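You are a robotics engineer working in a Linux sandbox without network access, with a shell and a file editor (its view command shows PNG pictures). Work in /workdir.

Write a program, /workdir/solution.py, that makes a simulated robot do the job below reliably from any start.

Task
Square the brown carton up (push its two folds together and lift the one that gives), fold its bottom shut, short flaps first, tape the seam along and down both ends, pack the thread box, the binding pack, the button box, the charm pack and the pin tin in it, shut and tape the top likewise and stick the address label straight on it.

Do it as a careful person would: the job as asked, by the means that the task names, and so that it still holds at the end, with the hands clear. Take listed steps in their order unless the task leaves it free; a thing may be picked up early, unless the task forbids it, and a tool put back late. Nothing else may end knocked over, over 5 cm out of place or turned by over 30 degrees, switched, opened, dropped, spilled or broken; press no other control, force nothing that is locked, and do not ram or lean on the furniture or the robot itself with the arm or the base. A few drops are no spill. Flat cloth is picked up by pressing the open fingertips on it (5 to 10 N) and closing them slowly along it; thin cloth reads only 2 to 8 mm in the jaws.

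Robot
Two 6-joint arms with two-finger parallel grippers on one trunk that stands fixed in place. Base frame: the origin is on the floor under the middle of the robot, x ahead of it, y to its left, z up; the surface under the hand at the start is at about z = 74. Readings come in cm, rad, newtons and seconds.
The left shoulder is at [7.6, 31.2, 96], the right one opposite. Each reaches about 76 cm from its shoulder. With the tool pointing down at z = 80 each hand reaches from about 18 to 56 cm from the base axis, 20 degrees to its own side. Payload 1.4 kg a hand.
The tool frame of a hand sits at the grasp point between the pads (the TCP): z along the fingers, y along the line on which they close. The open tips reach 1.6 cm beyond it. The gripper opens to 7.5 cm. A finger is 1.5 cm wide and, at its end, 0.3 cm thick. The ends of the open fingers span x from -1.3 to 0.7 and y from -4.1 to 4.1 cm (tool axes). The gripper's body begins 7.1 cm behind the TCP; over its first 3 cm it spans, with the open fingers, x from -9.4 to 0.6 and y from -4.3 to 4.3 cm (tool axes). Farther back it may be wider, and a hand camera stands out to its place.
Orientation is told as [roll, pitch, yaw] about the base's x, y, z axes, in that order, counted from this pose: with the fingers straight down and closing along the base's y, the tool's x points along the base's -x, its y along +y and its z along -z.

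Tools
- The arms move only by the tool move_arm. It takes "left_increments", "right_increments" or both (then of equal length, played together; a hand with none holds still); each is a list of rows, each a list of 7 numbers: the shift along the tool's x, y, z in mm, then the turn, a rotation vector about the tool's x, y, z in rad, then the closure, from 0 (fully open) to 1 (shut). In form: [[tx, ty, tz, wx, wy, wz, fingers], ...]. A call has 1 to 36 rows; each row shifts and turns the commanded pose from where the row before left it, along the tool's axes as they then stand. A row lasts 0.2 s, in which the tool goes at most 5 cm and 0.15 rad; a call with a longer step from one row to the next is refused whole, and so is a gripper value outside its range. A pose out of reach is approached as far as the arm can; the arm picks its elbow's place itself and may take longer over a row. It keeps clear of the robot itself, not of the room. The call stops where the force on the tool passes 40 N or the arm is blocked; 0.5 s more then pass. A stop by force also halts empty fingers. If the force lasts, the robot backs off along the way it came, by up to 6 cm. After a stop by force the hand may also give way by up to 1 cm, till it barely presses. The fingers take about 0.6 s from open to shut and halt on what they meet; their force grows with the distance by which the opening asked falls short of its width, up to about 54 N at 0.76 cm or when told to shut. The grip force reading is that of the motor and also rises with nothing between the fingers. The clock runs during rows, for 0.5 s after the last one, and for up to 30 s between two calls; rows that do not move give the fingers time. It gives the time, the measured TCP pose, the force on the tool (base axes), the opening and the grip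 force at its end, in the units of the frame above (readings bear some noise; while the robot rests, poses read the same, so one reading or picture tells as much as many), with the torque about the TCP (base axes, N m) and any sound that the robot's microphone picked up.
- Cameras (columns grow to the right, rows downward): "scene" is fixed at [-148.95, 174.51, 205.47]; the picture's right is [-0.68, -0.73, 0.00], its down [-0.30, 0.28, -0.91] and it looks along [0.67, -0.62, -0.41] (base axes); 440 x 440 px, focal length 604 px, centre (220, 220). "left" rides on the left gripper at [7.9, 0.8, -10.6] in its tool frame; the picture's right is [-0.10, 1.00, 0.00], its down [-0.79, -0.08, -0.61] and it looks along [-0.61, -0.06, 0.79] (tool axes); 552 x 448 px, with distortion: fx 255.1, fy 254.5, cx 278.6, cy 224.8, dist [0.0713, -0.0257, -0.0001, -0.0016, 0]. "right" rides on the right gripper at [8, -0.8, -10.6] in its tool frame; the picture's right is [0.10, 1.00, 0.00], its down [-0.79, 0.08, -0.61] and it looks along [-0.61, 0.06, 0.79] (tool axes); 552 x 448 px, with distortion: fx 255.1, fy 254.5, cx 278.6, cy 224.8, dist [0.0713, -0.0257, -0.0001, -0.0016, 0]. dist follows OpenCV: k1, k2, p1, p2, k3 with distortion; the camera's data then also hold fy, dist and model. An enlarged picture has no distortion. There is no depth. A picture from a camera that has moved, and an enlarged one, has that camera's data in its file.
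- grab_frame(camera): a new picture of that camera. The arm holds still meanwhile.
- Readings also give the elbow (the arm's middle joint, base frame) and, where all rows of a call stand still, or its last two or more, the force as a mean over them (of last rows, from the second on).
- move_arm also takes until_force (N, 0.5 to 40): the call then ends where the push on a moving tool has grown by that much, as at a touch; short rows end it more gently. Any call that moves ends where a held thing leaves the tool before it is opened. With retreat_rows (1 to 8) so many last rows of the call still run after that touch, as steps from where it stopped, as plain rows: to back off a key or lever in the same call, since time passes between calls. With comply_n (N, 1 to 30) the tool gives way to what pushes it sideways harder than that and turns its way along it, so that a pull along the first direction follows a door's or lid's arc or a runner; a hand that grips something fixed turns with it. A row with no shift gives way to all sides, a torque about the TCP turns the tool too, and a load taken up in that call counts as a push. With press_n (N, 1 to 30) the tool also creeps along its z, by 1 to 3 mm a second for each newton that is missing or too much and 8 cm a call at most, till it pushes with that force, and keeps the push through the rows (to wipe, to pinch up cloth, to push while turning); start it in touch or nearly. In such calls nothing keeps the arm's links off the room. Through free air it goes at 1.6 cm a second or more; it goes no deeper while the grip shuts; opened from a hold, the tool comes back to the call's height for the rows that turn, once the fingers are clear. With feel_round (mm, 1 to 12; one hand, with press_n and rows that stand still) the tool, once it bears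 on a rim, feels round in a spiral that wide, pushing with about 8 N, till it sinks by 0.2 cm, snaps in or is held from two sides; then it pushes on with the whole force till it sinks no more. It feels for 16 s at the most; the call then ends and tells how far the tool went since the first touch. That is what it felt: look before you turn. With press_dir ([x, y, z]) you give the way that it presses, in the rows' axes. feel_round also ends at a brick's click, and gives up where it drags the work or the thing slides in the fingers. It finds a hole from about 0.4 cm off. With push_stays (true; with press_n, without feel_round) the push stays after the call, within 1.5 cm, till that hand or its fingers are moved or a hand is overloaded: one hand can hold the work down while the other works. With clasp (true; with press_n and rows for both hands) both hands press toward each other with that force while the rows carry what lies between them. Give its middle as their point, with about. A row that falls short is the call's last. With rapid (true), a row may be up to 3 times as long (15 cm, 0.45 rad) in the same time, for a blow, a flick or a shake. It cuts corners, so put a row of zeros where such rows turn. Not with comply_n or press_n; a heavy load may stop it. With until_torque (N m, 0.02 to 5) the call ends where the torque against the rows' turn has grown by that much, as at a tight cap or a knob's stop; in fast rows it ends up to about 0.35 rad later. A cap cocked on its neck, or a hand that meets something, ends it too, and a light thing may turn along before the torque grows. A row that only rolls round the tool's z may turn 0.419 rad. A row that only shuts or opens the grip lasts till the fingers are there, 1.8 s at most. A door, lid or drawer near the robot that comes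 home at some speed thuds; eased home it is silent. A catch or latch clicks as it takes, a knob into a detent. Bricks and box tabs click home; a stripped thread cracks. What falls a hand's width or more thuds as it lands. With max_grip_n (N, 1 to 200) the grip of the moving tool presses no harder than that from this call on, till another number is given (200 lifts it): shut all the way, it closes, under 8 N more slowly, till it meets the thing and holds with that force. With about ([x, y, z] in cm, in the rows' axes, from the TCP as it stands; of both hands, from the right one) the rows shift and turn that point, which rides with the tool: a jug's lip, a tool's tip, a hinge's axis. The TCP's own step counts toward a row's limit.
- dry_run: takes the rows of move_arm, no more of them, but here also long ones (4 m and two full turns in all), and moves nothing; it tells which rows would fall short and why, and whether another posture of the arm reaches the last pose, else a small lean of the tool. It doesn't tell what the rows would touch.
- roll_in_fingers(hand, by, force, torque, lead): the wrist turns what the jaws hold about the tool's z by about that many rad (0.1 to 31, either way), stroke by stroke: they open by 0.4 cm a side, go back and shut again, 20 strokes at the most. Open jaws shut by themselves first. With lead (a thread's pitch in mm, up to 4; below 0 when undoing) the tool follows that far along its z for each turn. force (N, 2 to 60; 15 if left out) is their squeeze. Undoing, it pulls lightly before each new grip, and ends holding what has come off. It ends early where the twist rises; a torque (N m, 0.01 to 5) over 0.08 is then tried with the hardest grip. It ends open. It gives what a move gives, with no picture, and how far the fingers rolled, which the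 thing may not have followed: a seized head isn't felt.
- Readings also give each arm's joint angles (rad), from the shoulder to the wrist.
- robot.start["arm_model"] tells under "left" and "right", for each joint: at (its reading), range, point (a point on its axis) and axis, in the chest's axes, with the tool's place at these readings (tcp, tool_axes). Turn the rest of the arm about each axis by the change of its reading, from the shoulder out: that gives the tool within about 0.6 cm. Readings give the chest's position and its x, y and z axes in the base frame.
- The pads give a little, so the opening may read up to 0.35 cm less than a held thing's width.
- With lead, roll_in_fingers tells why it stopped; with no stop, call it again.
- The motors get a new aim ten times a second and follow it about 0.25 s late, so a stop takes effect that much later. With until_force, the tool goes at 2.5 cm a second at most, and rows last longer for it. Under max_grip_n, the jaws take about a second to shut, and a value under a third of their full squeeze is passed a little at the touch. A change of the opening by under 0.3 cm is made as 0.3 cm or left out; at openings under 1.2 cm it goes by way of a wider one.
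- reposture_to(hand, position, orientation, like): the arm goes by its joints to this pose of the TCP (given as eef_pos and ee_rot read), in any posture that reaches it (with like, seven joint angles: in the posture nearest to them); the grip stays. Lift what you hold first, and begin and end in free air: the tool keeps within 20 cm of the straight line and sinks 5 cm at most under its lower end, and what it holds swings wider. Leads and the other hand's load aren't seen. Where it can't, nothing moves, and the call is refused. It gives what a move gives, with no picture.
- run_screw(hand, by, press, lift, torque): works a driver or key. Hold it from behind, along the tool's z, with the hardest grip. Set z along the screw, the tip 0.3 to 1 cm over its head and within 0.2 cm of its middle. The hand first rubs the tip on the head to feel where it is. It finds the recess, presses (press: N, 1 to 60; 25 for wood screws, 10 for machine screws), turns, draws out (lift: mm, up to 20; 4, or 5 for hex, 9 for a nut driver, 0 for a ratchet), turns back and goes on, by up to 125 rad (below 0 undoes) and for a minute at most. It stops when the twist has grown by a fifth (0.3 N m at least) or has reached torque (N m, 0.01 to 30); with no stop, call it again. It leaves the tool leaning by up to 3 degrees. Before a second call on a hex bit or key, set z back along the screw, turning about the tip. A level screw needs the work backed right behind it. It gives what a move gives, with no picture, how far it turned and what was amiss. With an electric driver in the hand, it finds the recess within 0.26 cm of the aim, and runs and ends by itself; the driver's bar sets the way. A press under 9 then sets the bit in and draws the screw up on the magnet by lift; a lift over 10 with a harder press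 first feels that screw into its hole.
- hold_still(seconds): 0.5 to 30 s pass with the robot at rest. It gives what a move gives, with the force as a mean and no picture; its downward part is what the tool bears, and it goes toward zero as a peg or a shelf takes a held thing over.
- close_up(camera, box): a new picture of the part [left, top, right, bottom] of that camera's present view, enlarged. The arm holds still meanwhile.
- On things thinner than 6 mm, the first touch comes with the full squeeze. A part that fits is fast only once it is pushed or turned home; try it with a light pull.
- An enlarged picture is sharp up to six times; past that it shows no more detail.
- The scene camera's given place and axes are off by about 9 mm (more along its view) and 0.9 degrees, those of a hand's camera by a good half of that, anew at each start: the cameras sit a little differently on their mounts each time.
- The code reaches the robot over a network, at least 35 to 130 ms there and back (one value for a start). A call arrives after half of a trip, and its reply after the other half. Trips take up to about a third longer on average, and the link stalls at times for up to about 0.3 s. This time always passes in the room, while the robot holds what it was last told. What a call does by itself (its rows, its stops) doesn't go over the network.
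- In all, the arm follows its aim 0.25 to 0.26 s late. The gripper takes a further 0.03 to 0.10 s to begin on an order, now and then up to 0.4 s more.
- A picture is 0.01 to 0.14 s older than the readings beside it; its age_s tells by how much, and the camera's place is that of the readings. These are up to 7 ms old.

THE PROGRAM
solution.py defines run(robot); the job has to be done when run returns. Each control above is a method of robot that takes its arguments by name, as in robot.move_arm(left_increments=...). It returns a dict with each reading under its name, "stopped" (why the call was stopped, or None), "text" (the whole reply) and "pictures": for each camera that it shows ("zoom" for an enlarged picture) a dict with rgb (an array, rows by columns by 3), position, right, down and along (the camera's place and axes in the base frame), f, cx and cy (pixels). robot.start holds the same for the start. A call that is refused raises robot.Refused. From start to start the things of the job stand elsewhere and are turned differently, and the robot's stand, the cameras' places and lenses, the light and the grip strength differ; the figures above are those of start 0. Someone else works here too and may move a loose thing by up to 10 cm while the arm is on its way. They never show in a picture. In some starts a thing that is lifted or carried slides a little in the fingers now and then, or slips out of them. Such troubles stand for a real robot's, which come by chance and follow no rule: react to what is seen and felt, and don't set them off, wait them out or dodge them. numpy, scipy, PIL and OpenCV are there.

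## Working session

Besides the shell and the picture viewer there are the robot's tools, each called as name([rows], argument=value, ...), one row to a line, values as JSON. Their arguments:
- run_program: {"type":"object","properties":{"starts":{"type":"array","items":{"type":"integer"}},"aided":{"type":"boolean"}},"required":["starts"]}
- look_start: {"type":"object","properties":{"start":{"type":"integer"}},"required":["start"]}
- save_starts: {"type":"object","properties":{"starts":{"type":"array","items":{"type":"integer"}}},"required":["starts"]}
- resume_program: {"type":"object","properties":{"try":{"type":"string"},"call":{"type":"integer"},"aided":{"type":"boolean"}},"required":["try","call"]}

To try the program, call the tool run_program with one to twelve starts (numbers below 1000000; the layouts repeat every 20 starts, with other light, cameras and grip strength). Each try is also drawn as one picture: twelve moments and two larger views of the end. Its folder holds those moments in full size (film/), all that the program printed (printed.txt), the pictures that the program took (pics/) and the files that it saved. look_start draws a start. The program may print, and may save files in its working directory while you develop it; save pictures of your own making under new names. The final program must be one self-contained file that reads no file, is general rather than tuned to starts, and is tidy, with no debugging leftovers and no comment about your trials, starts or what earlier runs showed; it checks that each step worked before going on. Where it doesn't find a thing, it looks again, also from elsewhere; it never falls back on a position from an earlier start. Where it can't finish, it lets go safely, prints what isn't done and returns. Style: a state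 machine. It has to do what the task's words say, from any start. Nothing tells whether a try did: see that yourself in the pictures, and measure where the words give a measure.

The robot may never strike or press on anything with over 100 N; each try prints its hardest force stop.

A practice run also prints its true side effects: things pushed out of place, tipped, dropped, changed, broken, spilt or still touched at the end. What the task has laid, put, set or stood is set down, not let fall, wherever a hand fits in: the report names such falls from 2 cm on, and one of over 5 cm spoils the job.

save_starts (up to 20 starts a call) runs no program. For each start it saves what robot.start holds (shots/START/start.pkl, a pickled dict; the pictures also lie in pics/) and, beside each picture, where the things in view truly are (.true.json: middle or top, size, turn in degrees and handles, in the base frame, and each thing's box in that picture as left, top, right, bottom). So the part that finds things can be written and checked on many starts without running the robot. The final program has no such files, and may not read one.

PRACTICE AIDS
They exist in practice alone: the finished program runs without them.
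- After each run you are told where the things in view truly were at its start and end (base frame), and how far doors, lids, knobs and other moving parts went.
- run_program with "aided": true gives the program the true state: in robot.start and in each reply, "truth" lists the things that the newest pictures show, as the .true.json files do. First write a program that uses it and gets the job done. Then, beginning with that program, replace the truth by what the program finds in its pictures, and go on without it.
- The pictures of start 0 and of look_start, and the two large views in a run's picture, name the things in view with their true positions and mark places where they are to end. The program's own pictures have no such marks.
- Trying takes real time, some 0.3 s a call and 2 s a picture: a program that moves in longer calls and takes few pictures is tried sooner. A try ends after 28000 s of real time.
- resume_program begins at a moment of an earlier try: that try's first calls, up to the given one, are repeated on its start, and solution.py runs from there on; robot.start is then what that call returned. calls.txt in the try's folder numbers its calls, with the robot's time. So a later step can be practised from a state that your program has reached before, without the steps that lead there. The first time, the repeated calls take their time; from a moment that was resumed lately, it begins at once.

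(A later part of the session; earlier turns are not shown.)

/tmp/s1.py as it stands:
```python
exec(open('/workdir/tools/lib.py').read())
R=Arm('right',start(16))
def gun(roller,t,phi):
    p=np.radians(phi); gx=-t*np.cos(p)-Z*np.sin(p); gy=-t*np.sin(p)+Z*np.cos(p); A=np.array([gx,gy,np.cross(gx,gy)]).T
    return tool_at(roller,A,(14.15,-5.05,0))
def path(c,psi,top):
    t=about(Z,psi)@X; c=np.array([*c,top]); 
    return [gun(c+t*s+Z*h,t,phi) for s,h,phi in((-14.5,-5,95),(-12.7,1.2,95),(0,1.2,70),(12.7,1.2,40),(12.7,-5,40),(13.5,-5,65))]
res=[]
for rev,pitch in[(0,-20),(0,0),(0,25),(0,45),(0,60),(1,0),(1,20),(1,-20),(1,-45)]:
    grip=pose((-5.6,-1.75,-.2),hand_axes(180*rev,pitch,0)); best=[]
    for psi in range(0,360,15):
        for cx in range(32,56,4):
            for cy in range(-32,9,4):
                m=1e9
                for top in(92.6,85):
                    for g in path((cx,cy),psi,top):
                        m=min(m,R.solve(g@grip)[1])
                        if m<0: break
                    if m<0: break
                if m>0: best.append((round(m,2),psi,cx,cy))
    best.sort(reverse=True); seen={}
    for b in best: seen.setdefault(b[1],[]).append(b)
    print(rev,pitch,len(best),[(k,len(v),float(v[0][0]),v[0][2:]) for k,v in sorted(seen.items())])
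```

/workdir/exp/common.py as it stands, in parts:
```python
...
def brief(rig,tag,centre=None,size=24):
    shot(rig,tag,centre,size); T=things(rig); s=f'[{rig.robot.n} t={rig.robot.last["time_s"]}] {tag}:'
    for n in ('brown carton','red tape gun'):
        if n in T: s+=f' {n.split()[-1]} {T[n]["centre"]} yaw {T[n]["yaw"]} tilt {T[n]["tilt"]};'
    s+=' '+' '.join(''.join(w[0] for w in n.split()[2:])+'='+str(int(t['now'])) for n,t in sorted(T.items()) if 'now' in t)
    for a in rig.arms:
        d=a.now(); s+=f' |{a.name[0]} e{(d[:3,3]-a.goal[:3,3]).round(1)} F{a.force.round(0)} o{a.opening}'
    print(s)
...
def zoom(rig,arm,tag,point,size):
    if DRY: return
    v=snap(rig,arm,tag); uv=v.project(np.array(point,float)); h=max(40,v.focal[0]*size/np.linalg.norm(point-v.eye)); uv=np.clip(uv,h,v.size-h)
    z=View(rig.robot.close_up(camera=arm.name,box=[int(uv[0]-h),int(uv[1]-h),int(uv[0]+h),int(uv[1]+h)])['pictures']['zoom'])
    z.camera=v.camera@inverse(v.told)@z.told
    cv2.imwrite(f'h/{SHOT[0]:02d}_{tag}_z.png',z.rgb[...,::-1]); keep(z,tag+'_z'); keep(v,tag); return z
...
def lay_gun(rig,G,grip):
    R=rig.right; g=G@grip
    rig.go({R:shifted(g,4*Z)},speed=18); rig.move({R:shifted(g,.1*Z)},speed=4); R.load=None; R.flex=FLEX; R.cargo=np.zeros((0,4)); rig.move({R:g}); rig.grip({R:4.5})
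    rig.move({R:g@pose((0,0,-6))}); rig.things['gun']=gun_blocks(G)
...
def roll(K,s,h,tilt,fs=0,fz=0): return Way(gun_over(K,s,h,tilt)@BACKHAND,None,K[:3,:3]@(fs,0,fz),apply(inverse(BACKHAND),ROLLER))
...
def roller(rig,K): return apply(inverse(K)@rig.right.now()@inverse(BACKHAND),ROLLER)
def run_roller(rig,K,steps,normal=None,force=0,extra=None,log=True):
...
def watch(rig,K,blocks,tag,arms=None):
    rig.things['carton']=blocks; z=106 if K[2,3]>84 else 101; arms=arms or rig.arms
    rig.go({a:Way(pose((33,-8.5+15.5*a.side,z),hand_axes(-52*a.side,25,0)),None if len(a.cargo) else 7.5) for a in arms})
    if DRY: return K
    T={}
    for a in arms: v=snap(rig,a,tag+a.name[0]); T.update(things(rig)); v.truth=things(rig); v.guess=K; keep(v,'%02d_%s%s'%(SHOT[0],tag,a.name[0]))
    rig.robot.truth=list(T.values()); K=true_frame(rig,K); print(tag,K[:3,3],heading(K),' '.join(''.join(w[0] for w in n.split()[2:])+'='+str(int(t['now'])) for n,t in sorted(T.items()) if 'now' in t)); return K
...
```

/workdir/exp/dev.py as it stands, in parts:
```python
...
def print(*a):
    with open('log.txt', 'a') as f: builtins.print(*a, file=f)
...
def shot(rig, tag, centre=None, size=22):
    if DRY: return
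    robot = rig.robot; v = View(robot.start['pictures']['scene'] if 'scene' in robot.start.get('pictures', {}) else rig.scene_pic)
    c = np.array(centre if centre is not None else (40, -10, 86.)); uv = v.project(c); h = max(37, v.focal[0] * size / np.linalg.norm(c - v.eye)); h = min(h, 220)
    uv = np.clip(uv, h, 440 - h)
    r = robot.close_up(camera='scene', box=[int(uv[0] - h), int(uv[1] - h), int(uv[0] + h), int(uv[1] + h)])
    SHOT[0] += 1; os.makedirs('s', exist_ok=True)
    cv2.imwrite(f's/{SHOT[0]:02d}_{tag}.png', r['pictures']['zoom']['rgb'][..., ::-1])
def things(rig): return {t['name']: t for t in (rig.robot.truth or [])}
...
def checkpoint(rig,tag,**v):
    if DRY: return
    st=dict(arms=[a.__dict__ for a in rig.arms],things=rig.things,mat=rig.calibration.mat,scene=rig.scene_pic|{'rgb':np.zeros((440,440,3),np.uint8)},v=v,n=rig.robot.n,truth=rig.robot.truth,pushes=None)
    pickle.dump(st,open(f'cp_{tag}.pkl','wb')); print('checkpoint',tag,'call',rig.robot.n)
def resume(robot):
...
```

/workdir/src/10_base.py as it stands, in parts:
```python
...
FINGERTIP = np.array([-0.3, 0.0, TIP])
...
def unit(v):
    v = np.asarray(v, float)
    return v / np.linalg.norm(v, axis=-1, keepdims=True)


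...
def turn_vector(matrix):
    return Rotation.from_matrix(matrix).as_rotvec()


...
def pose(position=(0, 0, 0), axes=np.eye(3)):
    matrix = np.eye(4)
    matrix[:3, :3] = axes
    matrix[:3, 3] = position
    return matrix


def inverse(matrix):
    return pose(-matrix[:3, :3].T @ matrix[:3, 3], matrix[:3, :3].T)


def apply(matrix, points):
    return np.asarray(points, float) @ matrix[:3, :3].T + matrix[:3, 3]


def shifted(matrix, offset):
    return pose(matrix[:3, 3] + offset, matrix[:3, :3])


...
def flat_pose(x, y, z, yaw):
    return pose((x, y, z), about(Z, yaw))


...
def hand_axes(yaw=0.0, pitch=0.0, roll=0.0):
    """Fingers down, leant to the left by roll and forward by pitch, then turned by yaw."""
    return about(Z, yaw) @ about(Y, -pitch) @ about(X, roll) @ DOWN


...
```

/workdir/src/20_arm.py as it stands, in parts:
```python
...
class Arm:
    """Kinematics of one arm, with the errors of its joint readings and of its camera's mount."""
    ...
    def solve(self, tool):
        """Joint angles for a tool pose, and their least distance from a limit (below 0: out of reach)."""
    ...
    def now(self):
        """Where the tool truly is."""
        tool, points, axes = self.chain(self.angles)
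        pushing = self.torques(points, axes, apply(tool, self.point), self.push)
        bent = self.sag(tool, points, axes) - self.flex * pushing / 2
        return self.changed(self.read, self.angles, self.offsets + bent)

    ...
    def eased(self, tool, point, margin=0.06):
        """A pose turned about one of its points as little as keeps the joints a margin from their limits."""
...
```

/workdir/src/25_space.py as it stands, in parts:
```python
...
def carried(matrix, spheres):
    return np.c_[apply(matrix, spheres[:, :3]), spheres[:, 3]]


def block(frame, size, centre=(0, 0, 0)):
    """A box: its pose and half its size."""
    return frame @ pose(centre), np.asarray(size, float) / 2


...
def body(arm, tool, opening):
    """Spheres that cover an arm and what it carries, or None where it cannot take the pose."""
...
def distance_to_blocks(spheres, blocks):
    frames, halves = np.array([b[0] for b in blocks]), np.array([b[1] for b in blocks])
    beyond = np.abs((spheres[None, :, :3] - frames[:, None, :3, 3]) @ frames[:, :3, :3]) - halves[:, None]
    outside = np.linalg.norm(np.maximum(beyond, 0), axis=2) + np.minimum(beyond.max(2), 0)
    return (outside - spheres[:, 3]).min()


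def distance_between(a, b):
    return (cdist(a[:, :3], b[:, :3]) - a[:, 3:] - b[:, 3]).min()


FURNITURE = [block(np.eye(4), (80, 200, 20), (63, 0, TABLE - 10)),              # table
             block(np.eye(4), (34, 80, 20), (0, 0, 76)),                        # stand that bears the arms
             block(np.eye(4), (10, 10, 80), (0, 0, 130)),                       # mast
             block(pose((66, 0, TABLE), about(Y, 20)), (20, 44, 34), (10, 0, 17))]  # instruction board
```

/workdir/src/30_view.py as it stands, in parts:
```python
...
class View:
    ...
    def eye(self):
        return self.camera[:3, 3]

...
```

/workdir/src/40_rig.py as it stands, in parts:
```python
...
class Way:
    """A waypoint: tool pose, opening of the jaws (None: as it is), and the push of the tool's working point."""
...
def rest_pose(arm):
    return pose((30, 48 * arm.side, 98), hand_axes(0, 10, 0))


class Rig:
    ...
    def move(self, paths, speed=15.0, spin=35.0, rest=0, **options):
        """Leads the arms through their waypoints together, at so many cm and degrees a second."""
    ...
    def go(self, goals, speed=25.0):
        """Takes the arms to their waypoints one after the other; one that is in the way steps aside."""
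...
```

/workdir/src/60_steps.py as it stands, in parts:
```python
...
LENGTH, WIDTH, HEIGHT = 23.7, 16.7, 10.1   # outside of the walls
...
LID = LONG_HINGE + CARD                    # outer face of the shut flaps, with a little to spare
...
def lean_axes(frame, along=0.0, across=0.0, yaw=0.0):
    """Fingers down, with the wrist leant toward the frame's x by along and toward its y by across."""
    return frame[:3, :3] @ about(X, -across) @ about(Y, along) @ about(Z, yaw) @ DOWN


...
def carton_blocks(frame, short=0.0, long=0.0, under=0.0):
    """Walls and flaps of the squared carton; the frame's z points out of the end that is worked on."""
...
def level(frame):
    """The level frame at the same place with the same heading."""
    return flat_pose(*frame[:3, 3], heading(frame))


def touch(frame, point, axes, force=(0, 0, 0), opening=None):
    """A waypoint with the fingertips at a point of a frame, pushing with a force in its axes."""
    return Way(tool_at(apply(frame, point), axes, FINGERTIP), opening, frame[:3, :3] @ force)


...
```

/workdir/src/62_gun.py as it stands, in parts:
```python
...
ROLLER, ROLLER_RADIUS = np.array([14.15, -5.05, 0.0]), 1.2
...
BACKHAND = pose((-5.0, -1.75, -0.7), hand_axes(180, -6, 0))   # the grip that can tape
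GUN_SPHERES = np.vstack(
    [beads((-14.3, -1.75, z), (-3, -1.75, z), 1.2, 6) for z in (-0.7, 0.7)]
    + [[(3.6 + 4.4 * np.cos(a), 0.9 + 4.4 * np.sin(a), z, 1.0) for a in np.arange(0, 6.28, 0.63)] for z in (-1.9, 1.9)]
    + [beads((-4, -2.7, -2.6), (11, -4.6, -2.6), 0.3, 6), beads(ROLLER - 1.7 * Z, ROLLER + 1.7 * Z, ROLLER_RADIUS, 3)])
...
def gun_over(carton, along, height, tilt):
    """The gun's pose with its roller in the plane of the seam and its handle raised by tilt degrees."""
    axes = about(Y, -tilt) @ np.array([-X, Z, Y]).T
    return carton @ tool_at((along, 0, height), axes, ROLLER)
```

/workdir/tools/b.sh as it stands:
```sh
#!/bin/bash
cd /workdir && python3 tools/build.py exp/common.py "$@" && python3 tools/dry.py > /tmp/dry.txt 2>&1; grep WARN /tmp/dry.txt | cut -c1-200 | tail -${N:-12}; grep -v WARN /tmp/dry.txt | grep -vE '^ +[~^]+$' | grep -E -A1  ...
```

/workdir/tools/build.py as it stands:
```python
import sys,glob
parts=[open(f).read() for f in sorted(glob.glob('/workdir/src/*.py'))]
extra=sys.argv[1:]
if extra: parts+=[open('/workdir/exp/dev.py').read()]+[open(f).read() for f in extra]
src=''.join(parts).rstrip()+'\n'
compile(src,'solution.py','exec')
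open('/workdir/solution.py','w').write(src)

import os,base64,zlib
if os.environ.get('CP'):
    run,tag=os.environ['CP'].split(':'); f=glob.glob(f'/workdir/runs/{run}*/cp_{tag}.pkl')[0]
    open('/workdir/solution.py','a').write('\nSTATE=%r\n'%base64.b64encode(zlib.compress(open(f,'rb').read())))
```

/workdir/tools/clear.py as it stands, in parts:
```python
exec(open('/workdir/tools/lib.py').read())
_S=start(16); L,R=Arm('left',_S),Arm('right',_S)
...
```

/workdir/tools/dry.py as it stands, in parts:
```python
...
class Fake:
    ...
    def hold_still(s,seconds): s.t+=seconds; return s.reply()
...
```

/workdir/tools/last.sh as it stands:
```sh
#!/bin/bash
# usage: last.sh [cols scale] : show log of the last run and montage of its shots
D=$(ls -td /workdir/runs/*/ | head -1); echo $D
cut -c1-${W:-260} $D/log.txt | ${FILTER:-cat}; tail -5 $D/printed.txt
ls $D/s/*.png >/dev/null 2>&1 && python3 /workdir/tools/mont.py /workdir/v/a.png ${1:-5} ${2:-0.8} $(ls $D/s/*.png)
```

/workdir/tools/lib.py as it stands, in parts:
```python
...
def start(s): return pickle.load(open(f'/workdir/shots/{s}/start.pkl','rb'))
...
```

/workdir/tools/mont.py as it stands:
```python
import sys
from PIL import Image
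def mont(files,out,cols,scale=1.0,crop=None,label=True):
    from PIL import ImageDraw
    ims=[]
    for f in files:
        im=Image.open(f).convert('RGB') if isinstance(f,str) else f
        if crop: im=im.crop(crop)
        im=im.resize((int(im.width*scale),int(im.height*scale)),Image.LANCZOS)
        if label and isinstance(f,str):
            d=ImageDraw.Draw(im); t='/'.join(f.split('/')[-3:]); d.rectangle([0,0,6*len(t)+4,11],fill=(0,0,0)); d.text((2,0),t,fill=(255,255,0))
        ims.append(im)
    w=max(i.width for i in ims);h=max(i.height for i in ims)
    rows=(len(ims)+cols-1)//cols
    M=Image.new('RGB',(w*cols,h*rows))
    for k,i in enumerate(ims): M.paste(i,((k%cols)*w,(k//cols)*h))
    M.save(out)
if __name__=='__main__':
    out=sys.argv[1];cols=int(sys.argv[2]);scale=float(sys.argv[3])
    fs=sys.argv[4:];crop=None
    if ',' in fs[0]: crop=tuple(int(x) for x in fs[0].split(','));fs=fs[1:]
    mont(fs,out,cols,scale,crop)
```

View /workdir/v/a.png

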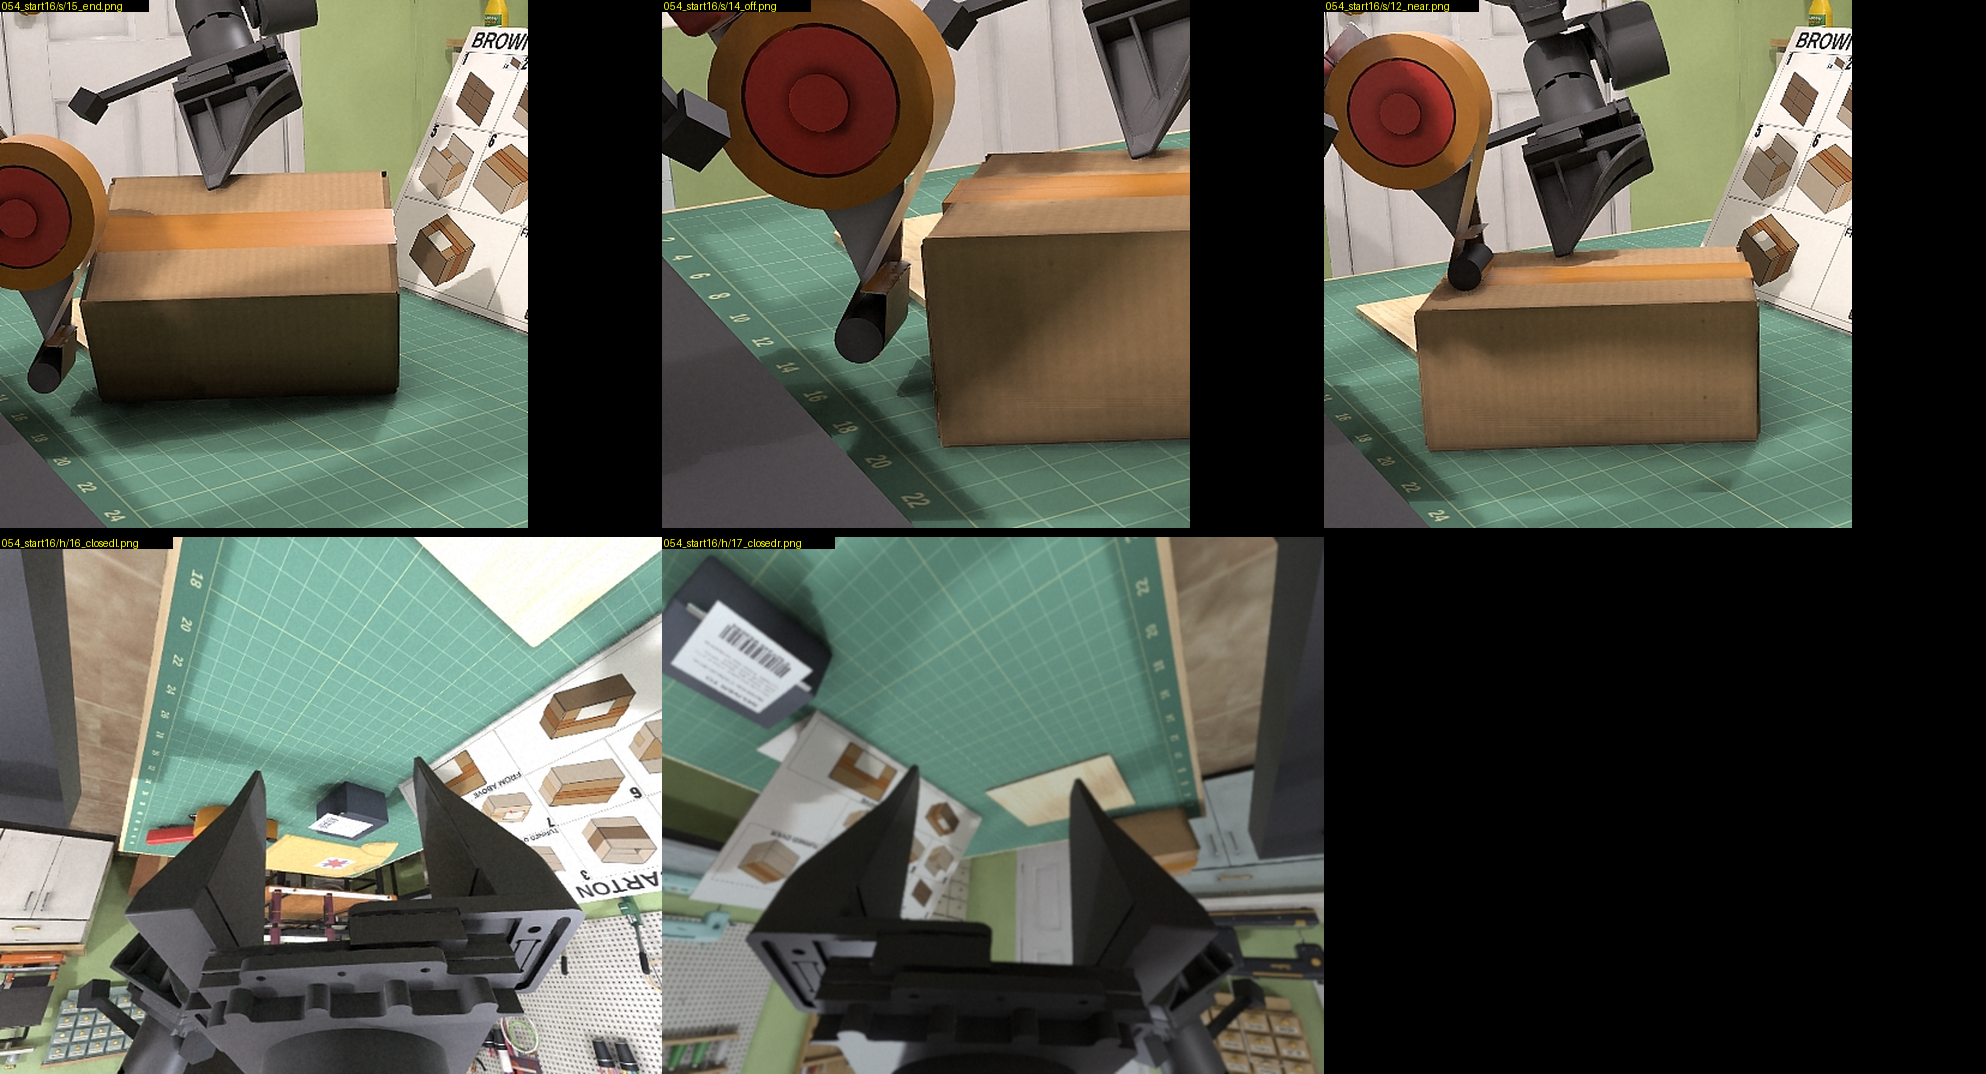

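```bash
cd /workdir && cat > exp/e29.py <<'EOF'
def run(robot):
    rig,v=resume(robot); L,R=rig.arms; K=v['K']; E=LENGTH/2+1.2; T=LID+1.2; b=lambda t,c=K[:3,3]+5*Z,s=20: brief(rig,t,c,s)
    rig.move({L:[Way(L.goal),shifted(L.goal,K[:3,:3]@(3,-3,4))]},speed=6)
    ax=lean_axes(K,16,-47,173); rig.go({L:touch(K,(1.8,-6.3,LID+3),ax,opening=0)}); rig.move({L:[touch(K,(1.8,-6.3,LID+.4),ax,(0,0,-f)) for f in(0,11)]},speed=4)
    x=run_roller(rig,K,[(-1.5,T,76),(1.5,T,68),(4.5,T,59),(7.5,T,51),(10,T,45)],-Z,9,K[:3,:3]@(1.3,0,0)); b('near')
    x=run_roller(rig,K,[(10.6,T,45)],-Z,1,x*.5)
    x=run_roller(rig,K,[(E+.5,T-.2,43),(E+.5,LID-.8,42)],None,0,x); c=apply(K,(E,0,0))
    x=run_roller(rig,K,[(E,LID-h,42) for h in(2,4.2,6.4)],-X,6,-1.5*Z); b('down',c,14)
    for t in(47,52,57,62,67,72):
        reach=max(1.2,-(apply(gun_over(np.eye(4),0,0,t),(13,-2.6,0)))[0])
        w=roll(K,LENGTH/2+reach,LID-6.4,t,-6); w.push=w.push+x; r=rig.move({R:w},speed=3,spin=15); print(t,roller(rig,K))
        if 'snap' in r['text']: break
    rig.move({R:roll(K,E+4,LID-6,58)},speed=3); b('off',c,14)
    rig.move({L:[Way(L.goal),shifted(L.goal,(0,1.5,2))]},speed=6); b('end')
    rig.things['carton']=carton_blocks(K,90,90,90)
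    rig.go({L:rest_pose(L)}); lay_gun(rig,PARK,BACKHAND); K=level(watch(rig,K,carton_blocks(K,90,90,90),'closed')); checkpoint(rig,'closed',K=K)
    rig.go({R:rest_pose(R)})
    rig.go({L:Way(pose(apply(K,(19,-6,10)),lean_axes(K,20,0,180)),0)}); zoom(rig,L,'near',apply(K,(12,0,2)),9); rig.go({L:rest_pose(L)})
    rig.go({R:Way(pose((55,-30,92),hand_axes(100,20,0)),0)}); zoom(rig,R,'far',apply(K,(-12,0,2)),9); rig.go({R:rest_pose(R)})
    rig.go({L:touch(K,(1.8,-6.3,LID+3),ax,opening=0)}); rig.things.pop('carton')
    for f in(12,15,18,21,25):
        rig.move({L:[touch(K,(1.8,-6.3,LID+.4),ax,(0,0,-g)) for g in(0,f)]},speed=4); robot.hold_still(seconds=5); print(f,apply(inverse(K)@L.now(),FINGERTIP),L.force)
        rig.move({L:[Way(L.goal),shifted(L.goal,(0,1.5,2))]},speed=6); b('lift%d'%f)
EOF
CP=054:top tools/b.sh exp/e29.py; grep 'no way' /tmp/dry/log.txt
```

```text
WARN [('run', 1137), ('run_roller', 1022)] {'right plate': -0.1}
WARN [('run', 1137), ('run_roller', 1022)] {'right plate': -0.3}
WARN [('run', 1138), ('run_roller', 1022)] {'right plate': -0.3}
WARN [('run', 1138), ('run_roller', 1022)] {'right plate': 0.1}
WARN [('run', 1138), ('run_roller', 1022)] {'right plate': 0.1}
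WARN [('run', 1141)] {'right plate': 0.5}
WARN [('travel_dev', 832), ('travel', 691)] {'right eased6': -28.0}
dry ok, t=168
```

```bash
cd /workdir && cat > /tmp/t.py <<'EOF'
exec(open('/workdir/tools/lib.py').read())
S=start(16); R=Arm('right',S); L=Arm('left',S); K=flat_pose(41.77,-7.53,79.3,148)
tgt=apply(K,(-12,0,2)); nrm=K[:3,:3]@-X
def best(arm,tgt,nrm):
    rs=np.random.default_rng(0); out=[]
    B=carton_blocks(K,90,90,90)+[block(np.eye(4),(13,12,7.6),(62,-31,77.8))]
    for i in range(20000):
        T=pose(tgt+rs.normal(size=3)*(10,10,4)+(0,0,10),hand_axes(rs.uniform(-180,180),rs.uniform(-40,60),rs.uniform(-50,50)))
        q,m=arm.solve(T)
        if m<.15: continue
        eye=apply(T,(8,.8*arm.side,-10.6)); d=tgt-eye; dist=np.linalg.norm(d); loc=T[:3,:3].T@d/dist
        if loc@unit([-.25,-.06*arm.side,.95])<.93: continue
        Sx=body(arm,T,0)
        if distance_to_blocks(Sx,FURNITURE+B)<2: continue
        out.append((-(d/dist)@nrm,dist,T))
    out.sort(key=lambda o:-o[0]); return out[:1]
for arm,t,n in((R,tgt,nrm),(L,apply(K,(12,0,2)),-nrm),(R,apply(K,(12,0,2)),-nrm)):
    for o in best(arm,t,n): print(arm.name,o[0],o[1],repr(o[2][:3,3].round(1)),repr(turn_vector(o[2][:3,:3]).round(3)))
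EOF
python3 /tmp/t.py
```

```text
right 0.6934005029375416 26.76419579586814 array([ 57. , -25.8,  88.7]) array([-1.66,  1.49,  0.72])
left 0.9352580069624292 25.366216481967427 array([21.9,  3.1, 89. ]) array([ 0.26,  2.35, -0.82])
right 0.9118388470209303 25.618004815959537 array([22.1,  4.6, 86.6]) array([ 0.6 ,  2.58, -0.42])
```

```bash
cd /workdir && sed -i 's/Way(pose((55,-30,92),hand_axes(100,20,0)),0)/Way(pose((57,-25.8,88.7),turn((-1.66,1.49,.72))),0)/; s/Way(pose(apply(K,(19,-6,10)),lean_axes(K,20,0,180)),0)/Way(pose((21.9,3.1,89),turn((.26,2.35,-.82))),0)/' exp/e29.py && CP=054:top tools/b.sh exp/e29.py; grep 'no way' /tmp/dry/log.txt
```

```text
WARN [('run', 1137), ('run_roller', 1022)] {'right plate': -0.1}
WARN [('run', 1137), ('run_roller', 1022)] {'right plate': -0.3}
WARN [('run', 1138), ('run_roller', 1022)] {'right plate': -0.3}
WARN [('run', 1138), ('run_roller', 1022)] {'right plate': 0.1}
WARN [('run', 1138), ('run_roller', 1022)] {'right plate': 0.1}
WARN [('run', 1141)] {'right plate': 0.5}
dry ok, t=170
```

resume_program(try="054_start16", call=378, aided=true)

```text
start 16: the program ran to its end; ended at 896 s after 69 calls; force stops 0; side effects: kit carton front top is still touched; picture: runs/055_start16/film.png
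truly, at the start (base frame, cm): brown carton middle [39.5, -8.5, 74.2], turned -90.0 degrees; thread box middle [56.0, 25.0, 76.1], turned -90.0 degrees; brown carton inside top [35.0, -8.5, 82.3], turned -90.0 degrees; binding pack middle [47.0, 25.0, 75.6], turned -90.0 degrees; button box middle [38.0, 26.0, 75.9], turned -90.0 degrees; charm pack middle [53.0, 14.3, 75.8], turned -90.0 degrees; pin tin middle [41.0, 14.5, 75.7], turned -90.0 degrees; address label middle [59.9, -31.0, 81.5], turned -90.0 degrees; brown carton front bottom flap middle [30.4, -8.5, 74.2], turned to 0.0 degrees (shut 90.0, open 0.0); brown carton left bottom flap middle [30.8, -5.0, 74.8], turned to 0.0 degrees (shut 90.0, open 0.0); brown carton left wall middle [39.5, -5.0, 74.8], turned to 2.0 degrees (shut 90.0, open 0.0); brown carton back bottom flap middle [30.4, -24.5, 75.1], turned to 0.0 degrees (shut 90.0, open 0.0); order board middle [47.0, 20.5, 74.3], turned -90.0 degrees; brown carton back wall middle [39.5, -24.5, 75.1], turned to 178.0 degrees (shut 90.0, open 0.0); brown carton right bottom flap middle [30.8, -28.0, 74.5], turned to -0.0 degrees (shut 90.0, open 0.0); brown carton right wall middle [39.5, -28.0, 74.5], turned to 2.0 degrees (shut 90.0, open 0.0)
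truly, at the end (base frame, cm): brown carton middle [46.6, 1.2, 80.2], turned -29.0 degrees; charm pack middle [55.2, 20.5, 75.8], turned -90.0 degrees; address label middle [59.9, -31.0, 81.5], turned -90.0 degrees; brown carton front top flap middle [44.6, -2.6, 85.0], turned to 90.3 degrees (shut 90.0, open 0.0); brown carton left top flap middle [36.0, -2.5, 84.5], turned to 90.0 degrees (shut 90.0, open 0.0); brown carton back top flap middle [40.6, -9.8, 84.6], turned to 89.8 degrees (shut 90.0, open 0.0); brown carton front bottom flap middle [44.7, -2.1, 74.9], turned to 90.0 degrees (shut 90.0, open 0.0); brown carton right top flap middle [49.3, -9.9, 84.3], turned to 90.0 degrees (shut 90.0, open 0.0); brown carton left wall middle [32.4, -0.3, 79.9], turned to 89.8 degrees (shut 90.0, open 0.0); brown carton back bottom flap middle [40.8, -9.3, 74.5], turned to 90.0 degrees (shut 90.0, open 0.0); brown carton back wall middle [38.7, -13.1, 79.4], turned to 90.2 degrees (shut 90.0, open 0.0); brown carton right wall middle [52.9, -11.6, 79.6], turned to 89.8 degrees (shut 90.0, open 0.0); order board middle [47.2, 20.5, 74.3], turned -90.0 degrees; red tape gun middle [38.0, -54.7, 76.9], turned 40.0 degrees; carton leaflet middle [78.0, 0.0, 87.3], turned -90.0 degrees; label feeder middle [62.5, -31.0, 77.7], turned -90.0 degrees
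truly, parts that move: brown carton front bottom flap turns from 90 (shut) to 0 (open) degrees: 0 at the start, 0 to 90.1 on the way, 90 at the end; brown carton left bottom flap turns from 90 (shut) to 0 (open) degrees: 0 at the start, 0 to 89.7 on the way, 89.7 at the end; brown carton left wall turns from 90 (shut) to 0 (open) degrees: 2 at the start, 2 to 89.8 on the way, 89.8 at the end; brown carton back bottom flap turns from 90 (shut) to 0 (open) degrees: 0 at the start, 0 to 90.1 on the way, 90 at the end; brown carton back wall turns from 90 (shut) to 0 (open) degrees: 178 at the start, 90.2 to 178 on the way, 90.2 at the end; brown carton right bottom flap turns from 90 (shut) to 0 (open) degrees: -0 at the start, -0 to 89.8 on the way, 89.7 at the end; brown carton right wall turns from 90 (shut) to 0 (open) degrees: 2 at the start, 2 to 89.8 on the way, 89.8 at the end; brown carton back top flap turns from 90 (shut) to 0 (open) degrees: 1.1 at the start, 1.1 to 90.3 on the way, 89.8 at the end
```

```bash
cd /workdir && W=200 FILTER="sed -e s/gun.*tilt.[09]*;// -e /roll/d -e s/bbf.*rw=..//" tools/last.sh 5 0.7; D=runs/055_start16; python3 tools/mont.py v/a.png 4 0.85 $D/h/*near*.png $D/h/*far*.png $D/s/*lift1[258]*.png $D/s/*lift25*
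```

```text
/workdir/runs/055_start16/
   ! 383 heard: rip, rip
   ! 384 heard: rip
   ! 385 heard: rip, rip
   ! 386 heard: rip
   ! 387 heard: rip
[388 t=739.0] near: carton [46.0, -0.6, 79.2] yaw -32.0 tilt 90;   |l e[-0.2  0.1 -0.2] F[-0. 
   ! 392 heard: rip
   ! 393 heard: rip
   ! 394 heard: snap, rip
[395 t=748.9] down: carton [46.6, -0.6, 79.2] yaw -29.0 tilt 90; gun [24.7, 2.5, 90.8] yaw -32.0 tilt 89;  |l e[ 0.3 -0.1 -0.2] F[-0. 
47 [12.81 -0.04 -1.19]
   ! 397 heard: snap
52 [12.2   0.26 -1.08]
[399 t=754.8] off: carton [47.0, -0.7, 79.2] yaw -27.0 tilt 90;   |l e[ 0.7 -0.3 -0.2] F[ 0. -
[401 t=757.3] end: carton [46.9, -0.6, 79.2] yaw -27.0 tilt 90;   |l e[-0.3  0.1 -0.7] F[-0.  
closed [43.19 -7.88 79.2 ] 153.0 
checkpoint closed call 415
12 [ 2.03 -6.16  5.62] [-2.3 -0.8 11.3]
[430 t=843.5] lift12: carton [46.9, -0.6, 79.2] yaw -27.0 tilt 90;   |l e[-0.5 -0.  -0.4] F[ 2. -0. -
15 [ 2.16 -6.46  5.59] [-3.2  1.2 16.1]
[433 t=855.7] lift15: carton [46.9, -0.6, 79.2] yaw -27.0 tilt 90;   |l e[-0.5 -0.  -0.4] F[ 2.  0. -
18 [ 2.01 -6.45  5.64] [-0.1  0.1 18.8]
[436 t=868.5] lift18: carton [46.9, -0.6, 79.2] yaw -27.0 tilt 90;   |l e[-0.2 -0.  -0.3] F[ 6. -1. -
21 [ 1.92 -6.53  5.6 ] [ 0.2 -0.8 22.4]
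[439 t=881.8] lift21: carton [46.3, 0.8, 80.2] yaw -28.0 tilt 93;   |l e[-0.6  0.  -1.2] F[ 1. -1. -3
25 [ 2.32 -6.65  5.46] [ 1.1  1.5 26.7]
[442 t=896.2] lift25: carton [46.6, 1.2, 80.2] yaw -29.0 tilt 93;   |l e[-0.2  0.1 -1.2] F[ 5. -2. -2
```

View /workdir/v/a.png

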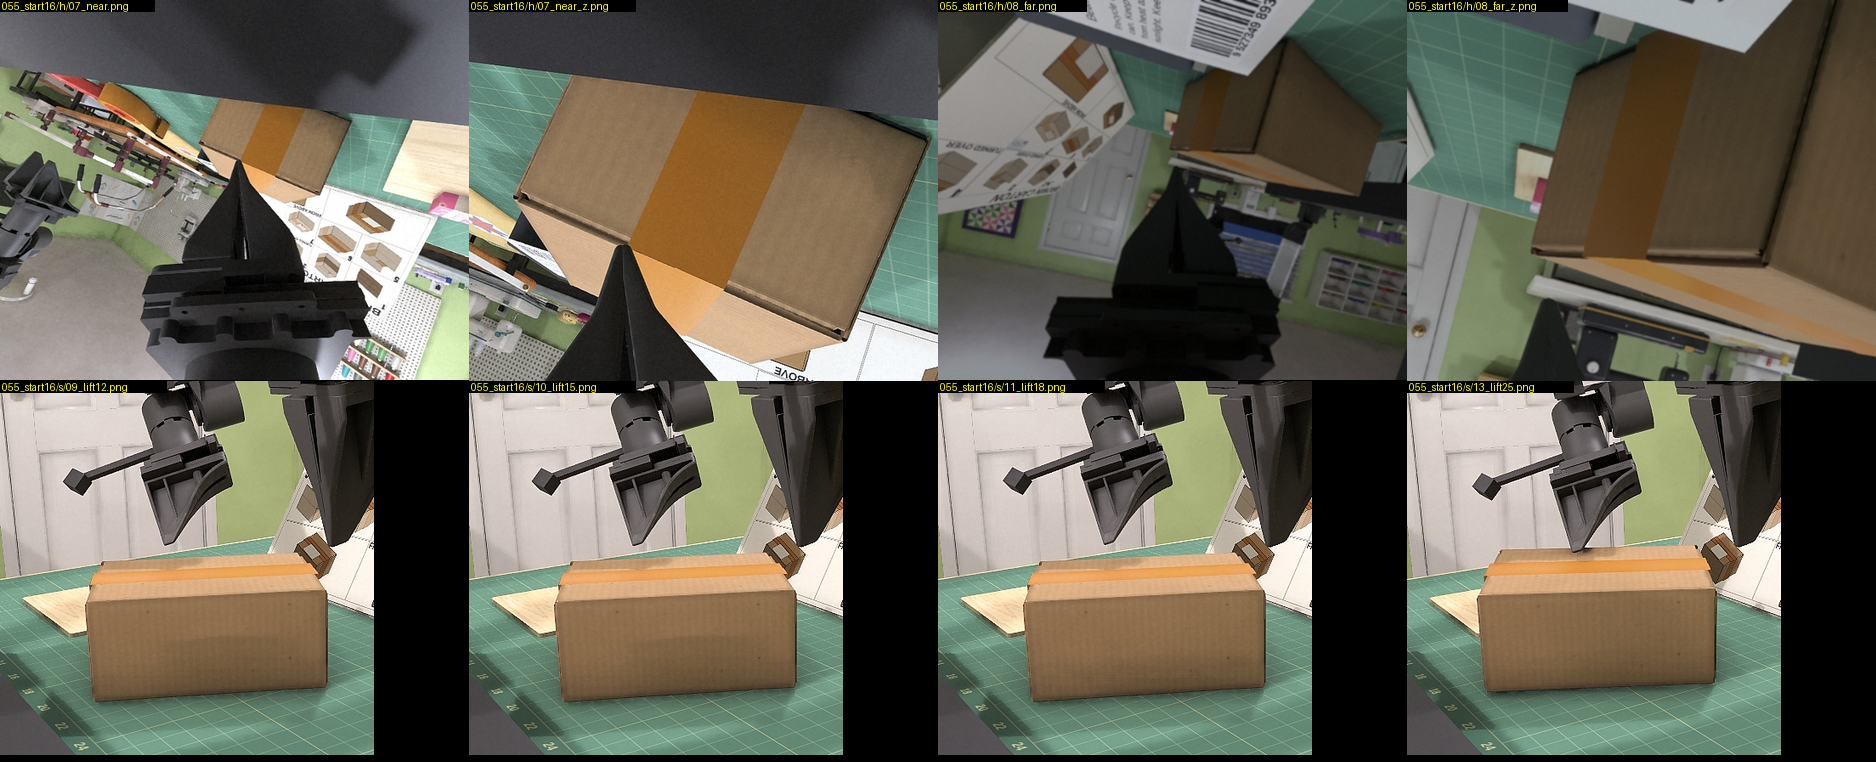

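```bash
cd /workdir
cat exp/s1.py; cat > exp/s25.py <<'EOF'
exec(open('/workdir/exp/s1.py').read().split('#---')[0]) if False else exec(open('/workdir/tools/lib.py').read())
from scipy.optimize import differential_evolution as de
S=start(16); L=Arm('left',S); R=Arm('right',S); E=LENGTH/2+1.2; T=LID+1.2
R.cargo=carried(inverse(BACKHAND),GUN_SPHERES)
sets={'second':[(-4.5,T,84),(-1.5,T,76),(1.5,T,68),(4.5,T,59),(7.5,T,51),(10,T,45),(E+.5,LID-.8,42),(E,LID-6.4,42),(E,LID-6.4,62)],'wall':[(7.5,T,51),(10,T,45),(E+.5,LID-.8,42),(E,LID-6.4,42),(E,LID-6.4,62)]}
Ks=[flat_pose(44,-8.8,87.1,145),flat_pose(42.8,-7.4,79.2,149)]
for name,steps in sets.items():
  B=[np.vstack([body(R,R.eased(gun_over(K,*s)@BACKHAND,apply(inverse(BACKHAND),ROLLER)),2) for s in steps]) for K in Ks]
  for ymax in((7,) if name=='second' else (0,3)):
    def f(p,show=False):
        s,y,yaw,pitch,op=p; out=[]
        for K,b in zip(Ks,B):
            t=touch(K,(s,y,LID),K[:3,:3]@hand_axes(yaw,pitch,0)).tool; q,m=L.solve(t); Sx=body(L,t,op)
            if Sx is None: return 10-m
            out+=[m*15,distance_between(Sx,b)]
        if show: print(name,ymax,np.round(p,1),np.round(out,1))
        return -min(out)
    r=de(f,[(-8,8),(-ymax-.01,.01),(60,300),(-25,35),(3,3.1)],seed=1,maxiter=25,popsize=10,polish=False); f(r.x,True)
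EOF
python3 exp/s25.py
```

```text
exec(open('/workdir/tools/clear.py').read())
class FR: start=start(16)
rig=Rig(FR); L,R=rig.arms
rig.things={'feeder':[block(np.eye(4),(13,12,7.6),(62,-31,77.8))],'items':[block(np.eye(4),(23,20,3.7),(47,21,75.85))],'gun':[block(np.eye(4),(30.7,12.5,5.8),(44.9,-47,76.9))]}
ROOMB=FURNITURE+[b for v in rig.things.values() for b in v]
def flap_point(out,hinge,half,ang,r,side,off=.4):
    a=np.radians(ang); return out*(half-r*np.sin(a)+off*np.cos(a))+Z*(hinge+r*np.cos(a)+off*np.sin(a))+side
def check(arm,way,blocks,opening=0,near=2.2):
    S=body(arm,way.tool,opening)
    if S is None: return -3+arm.solve(way.tool)[1]*10,None
    tip=apply(way.tool,FINGERTIP); d=np.linalg.norm(S[:,:3]-tip,axis=1)
    T=S[d>near+opening/2]
    return min(arm.solve(way.tool)[1]*12,distance_to_blocks(S,ROOMB)/1.5,distance_to_blocks(T,blocks)*1.5),S
def cem(score,lo,hi,n=120,rounds=14,seed=0,x0=None):
    rng=np.random.default_rng(seed); lo,hi=np.array(lo,float),np.array(hi,float)
    P=rng.uniform(lo,hi,(n*2,len(lo))) if x0 is None else np.clip(np.array(x0)+rng.normal(size=(n,len(lo)))*(hi-lo)*.08*(np.arange(n)>0)[:,None],lo,hi)
    V=np.array([score(p) for p in P])
    for k in range(rounds):
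        top=P[np.argsort(-V)[:max(8,n//8)]]; m=len(top)
        Q=np.clip(top[rng.integers(0,m//2,n//2)]+.7*(top[rng.integers(0,m,n//2)]-top[rng.integers(0,m,n//2)])+rng.normal(size=(n//2,len(lo)))*(hi-lo)*.03/(1+k/4),lo,hi)
        P=np.vstack([P,Q]); V=np.r_[V,[score(p) for p in Q]]
    return V.max(),P[V.argmax()]
np.set_printoptions(precision=1,suppress=True,linewidth=200)
second 7 [ 5.6 -6.9 96.  34.6  3.1] [0.8 0.7 7.8 0.7]
wall 0 [ -0.7   0.  289.1 -24.5   3.1] [1.4 1.1 1.1 1.1]
wall 3 [  0.5  -3.  287.9 -24.6   3.1] [2.3 2.3 2.4 2.3]
```

```bash
cd /workdir && cat > exp/s26.py <<'EOF'
exec(open('/workdir/exp/s25.py').read().split('for name,steps')[0])
for name,steps in sets.items():
  B=[np.vstack([body(R,R.eased(gun_over(K,*s)@BACKHAND,apply(inverse(BACKHAND),ROLLER)),2) for s in steps]) for K in Ks]
  for y in((-6.3,-4) if name=='second' else (-3,-1.5,0)):
    def f(p,show=False):
        s,al,ac,yaw=p; out=[]
        for K,b in zip(Ks,B):
            t=touch(K,(s,y,LID),lean_axes(K,al,ac,yaw)).tool; q,m=L.solve(t); Sx=body(L,t,0)
            if Sx is None: return 10-m
            out+=[m*20,distance_between(Sx,b)]
        if show: print(name,y,np.round(p,1),np.round(out,1))
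        return -min(out)
    r=de(f,[(-8,8),(-35,35),(-47,30),(60,300)],seed=1,maxiter=25,popsize=10,polish=False); f(r.x,True)
EOF
python3 exp/s26.py
```

```text
second -6.3 [  6.5  14.9 -46.4 156.1] [ 8.8  3.5 14.5  3.5]
second -4 [  5.3  26.5 -46.1 188.4] [14.9  1.4 15.5  1.4]
wall -3 [ -1.9  22.3 -46.5 178.9] [ 5.1  5.1 15.4  5.1]
wall -1.5 [ -7.6  23.7 -44.4 269.5] [4.3 3.9 3.8 3.9]
wall 0 [ -7.9  23.6 -45.8 266.7] [3.8 3.7 3.9 3.7]
```

```bash
cd /workdir && cat > exp/e30.py <<'EOF'
def run(robot):
    rig,v=resume(robot); L,R=rig.arms; K=v['K']; c=np.array((58.5,-31,81.5))
    rig.go({L:rest_pose(L)})
    for i,(p,ax) in enumerate((((52,-31,88),hand_axes(0,25,0)),((49,-33,81.5),hand_axes(0,70,0)),((54,-45,85),hand_axes(70,45,0)),((57,-31,88),hand_axes(0,35,0)))):
        try: rig.go({R:Way(pose(p,ax),7.5)}); zoom(rig,R,'lab%d'%i,c,9)
        except Trouble as e: print(i,e)
    shot(rig,'lab',c,10); print([t for t in rig.robot.truth if 'label' in t['name']])
EOF
CP=055:closed tools/b.sh exp/e30.py; cat /tmp/dry/log.txt | cut -c1-200
```

```text
dry ok, t=31
[{'name': 'address label', 'centre': [59.9, -31.0, 81.5], 'size': [7.6, 11.4, 0.0], 'yaw': -90.0, 'tilt': 0, 'foot_top_z': [81.4, 81.6]}, {'name': 'label feeder', 'centre': [62.5, -31.0, 77.7], 'size'
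```

resume_program(try="055_start16", call=415, aided=true)

```text
start 16: the program ran to its end; ended at 833 s after 15 calls; force stops 0; side effects: none; picture: runs/056_start16/film.png
truly, at the start (base frame, cm): brown carton middle [39.5, -8.5, 74.2], turned -90.0 degrees; thread box middle [56.0, 25.0, 76.1], turned -90.0 degrees; brown carton inside top [35.0, -8.5, 82.3], turned -90.0 degrees; binding pack middle [47.0, 25.0, 75.6], turned -90.0 degrees; button box middle [38.0, 26.0, 75.9], turned -90.0 degrees; charm pack middle [53.0, 14.3, 75.8], turned -90.0 degrees; pin tin middle [41.0, 14.5, 75.7], turned -90.0 degrees; address label middle [59.9, -31.0, 81.5], turned -90.0 degrees; brown carton front bottom flap middle [30.4, -8.5, 74.2], turned to 0.0 degrees (shut 90.0, open 0.0); brown carton left bottom flap middle [30.8, -5.0, 74.8], turned to 0.0 degrees (shut 90.0, open 0.0); brown carton left wall middle [39.5, -5.0, 74.8], turned to 2.0 degrees (shut 90.0, open 0.0); brown carton back bottom flap middle [30.4, -24.5, 75.1], turned to 0.0 degrees (shut 90.0, open 0.0); order board middle [47.0, 20.5, 74.3], turned -90.0 degrees; brown carton back wall middle [39.5, -24.5, 75.1], turned to 178.0 degrees (shut 90.0, open 0.0); brown carton right bottom flap middle [30.8, -28.0, 74.5], turned to -0.0 degrees (shut 90.0, open 0.0); brown carton right wall middle [39.5, -28.0, 74.5], turned to 2.0 degrees (shut 90.0, open 0.0)
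truly, at the end (base frame, cm): brown carton middle [46.9, -0.6, 79.2], turned -27.0 degrees; address label middle [59.9, -31.0, 81.5], turned -90.0 degrees; label feeder middle [62.5, -31.0, 77.7], turned -90.0 degrees; brown carton right wall middle [53.6, -13.2, 79.2], turned to 89.8 degrees (shut 90.0, open 0.0); brown carton back wall middle [39.5, -15.2, 79.2], turned to 90.2 degrees (shut 90.0, open 0.0); brown carton back top flap middle [41.4, -11.6, 84.3], turned to 90.2 degrees (shut 90.0, open 0.0); brown carton back bottom flap middle [41.4, -11.6, 74.2], turned to 90.0 degrees (shut 90.0, open 0.0); red tape gun middle [38.0, -54.7, 76.9], turned 40.0 degrees; brown carton front top flap middle [45.1, -4.2, 84.3], turned to 90.3 degrees (shut 90.0, open 0.0); brown carton left top flap middle [36.4, -4.5, 83.9], turned to 90.0 degrees (shut 90.0, open 0.0); carton leaflet middle [78.0, 0.0, 87.3], turned -90.0 degrees; brown carton left wall middle [32.8, -2.6, 79.2], turned to 89.8 degrees (shut 90.0, open 0.0); order board middle [47.2, 20.5, 74.3], turned -90.0 degrees
truly, parts that move: brown carton front bottom flap turns from 90 (shut) to 0 (open) degrees: 0 at the start, 0 to 0 on the way, 0 at the end; brown carton left bottom flap turns from 90 (shut) to 0 (open) degrees: 0 at the start, 0 to 0 on the way, 0 at the end; brown carton left wall turns from 90 (shut) to 0 (open) degrees: 2 at the start, 2 to 89.8 on the way, 89.8 at the end; brown carton back bottom flap turns from 90 (shut) to 0 (open) degrees: 0 at the start, 0 to 90.1 on the way, 90 at the end; brown carton back wall turns from 90 (shut) to 0 (open) degrees: 178 at the start, 90.2 to 178 on the way, 90.2 at the end; brown carton right bottom flap turns from 90 (shut) to 0 (open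) degrees: -0 at the start, -0 to 89.7 on the way, 89.7 at the end; brown carton right wall turns from 90 (shut) to 0 (open) degrees: 2 at the start, 2 to 89.8 on the way, 89.8 at the end; brown carton left top flap turns from 90 (shut) to 0 (open) degrees: 90.5 at the start, 90 to 90.5 on the way, 90 at the end
```

```bash
cd /workdir && D=$(ls -td runs/*/ | head -1); cat $D/log.txt; python3 tools/mont.py v/a.png 5 0.75 $D/h/*.png $D/s/*.png
```

```text
[{'name': 'address label', 'centre': [59.9, -31.0, 81.5], 'size': [7.6, 11.4, 0.0], 'yaw': -90.0, 'tilt': 0, 'foot_top_z': [81.4, 81.6]}, {'name': 'label feeder', 'centre': [62.5, -31.0, 77.7], 'size': [12.0, 11.8, 7.5], 'yaw': -90.0, 'tilt': 0, 'foot_top_z': [74.0, 81.5]}]
```

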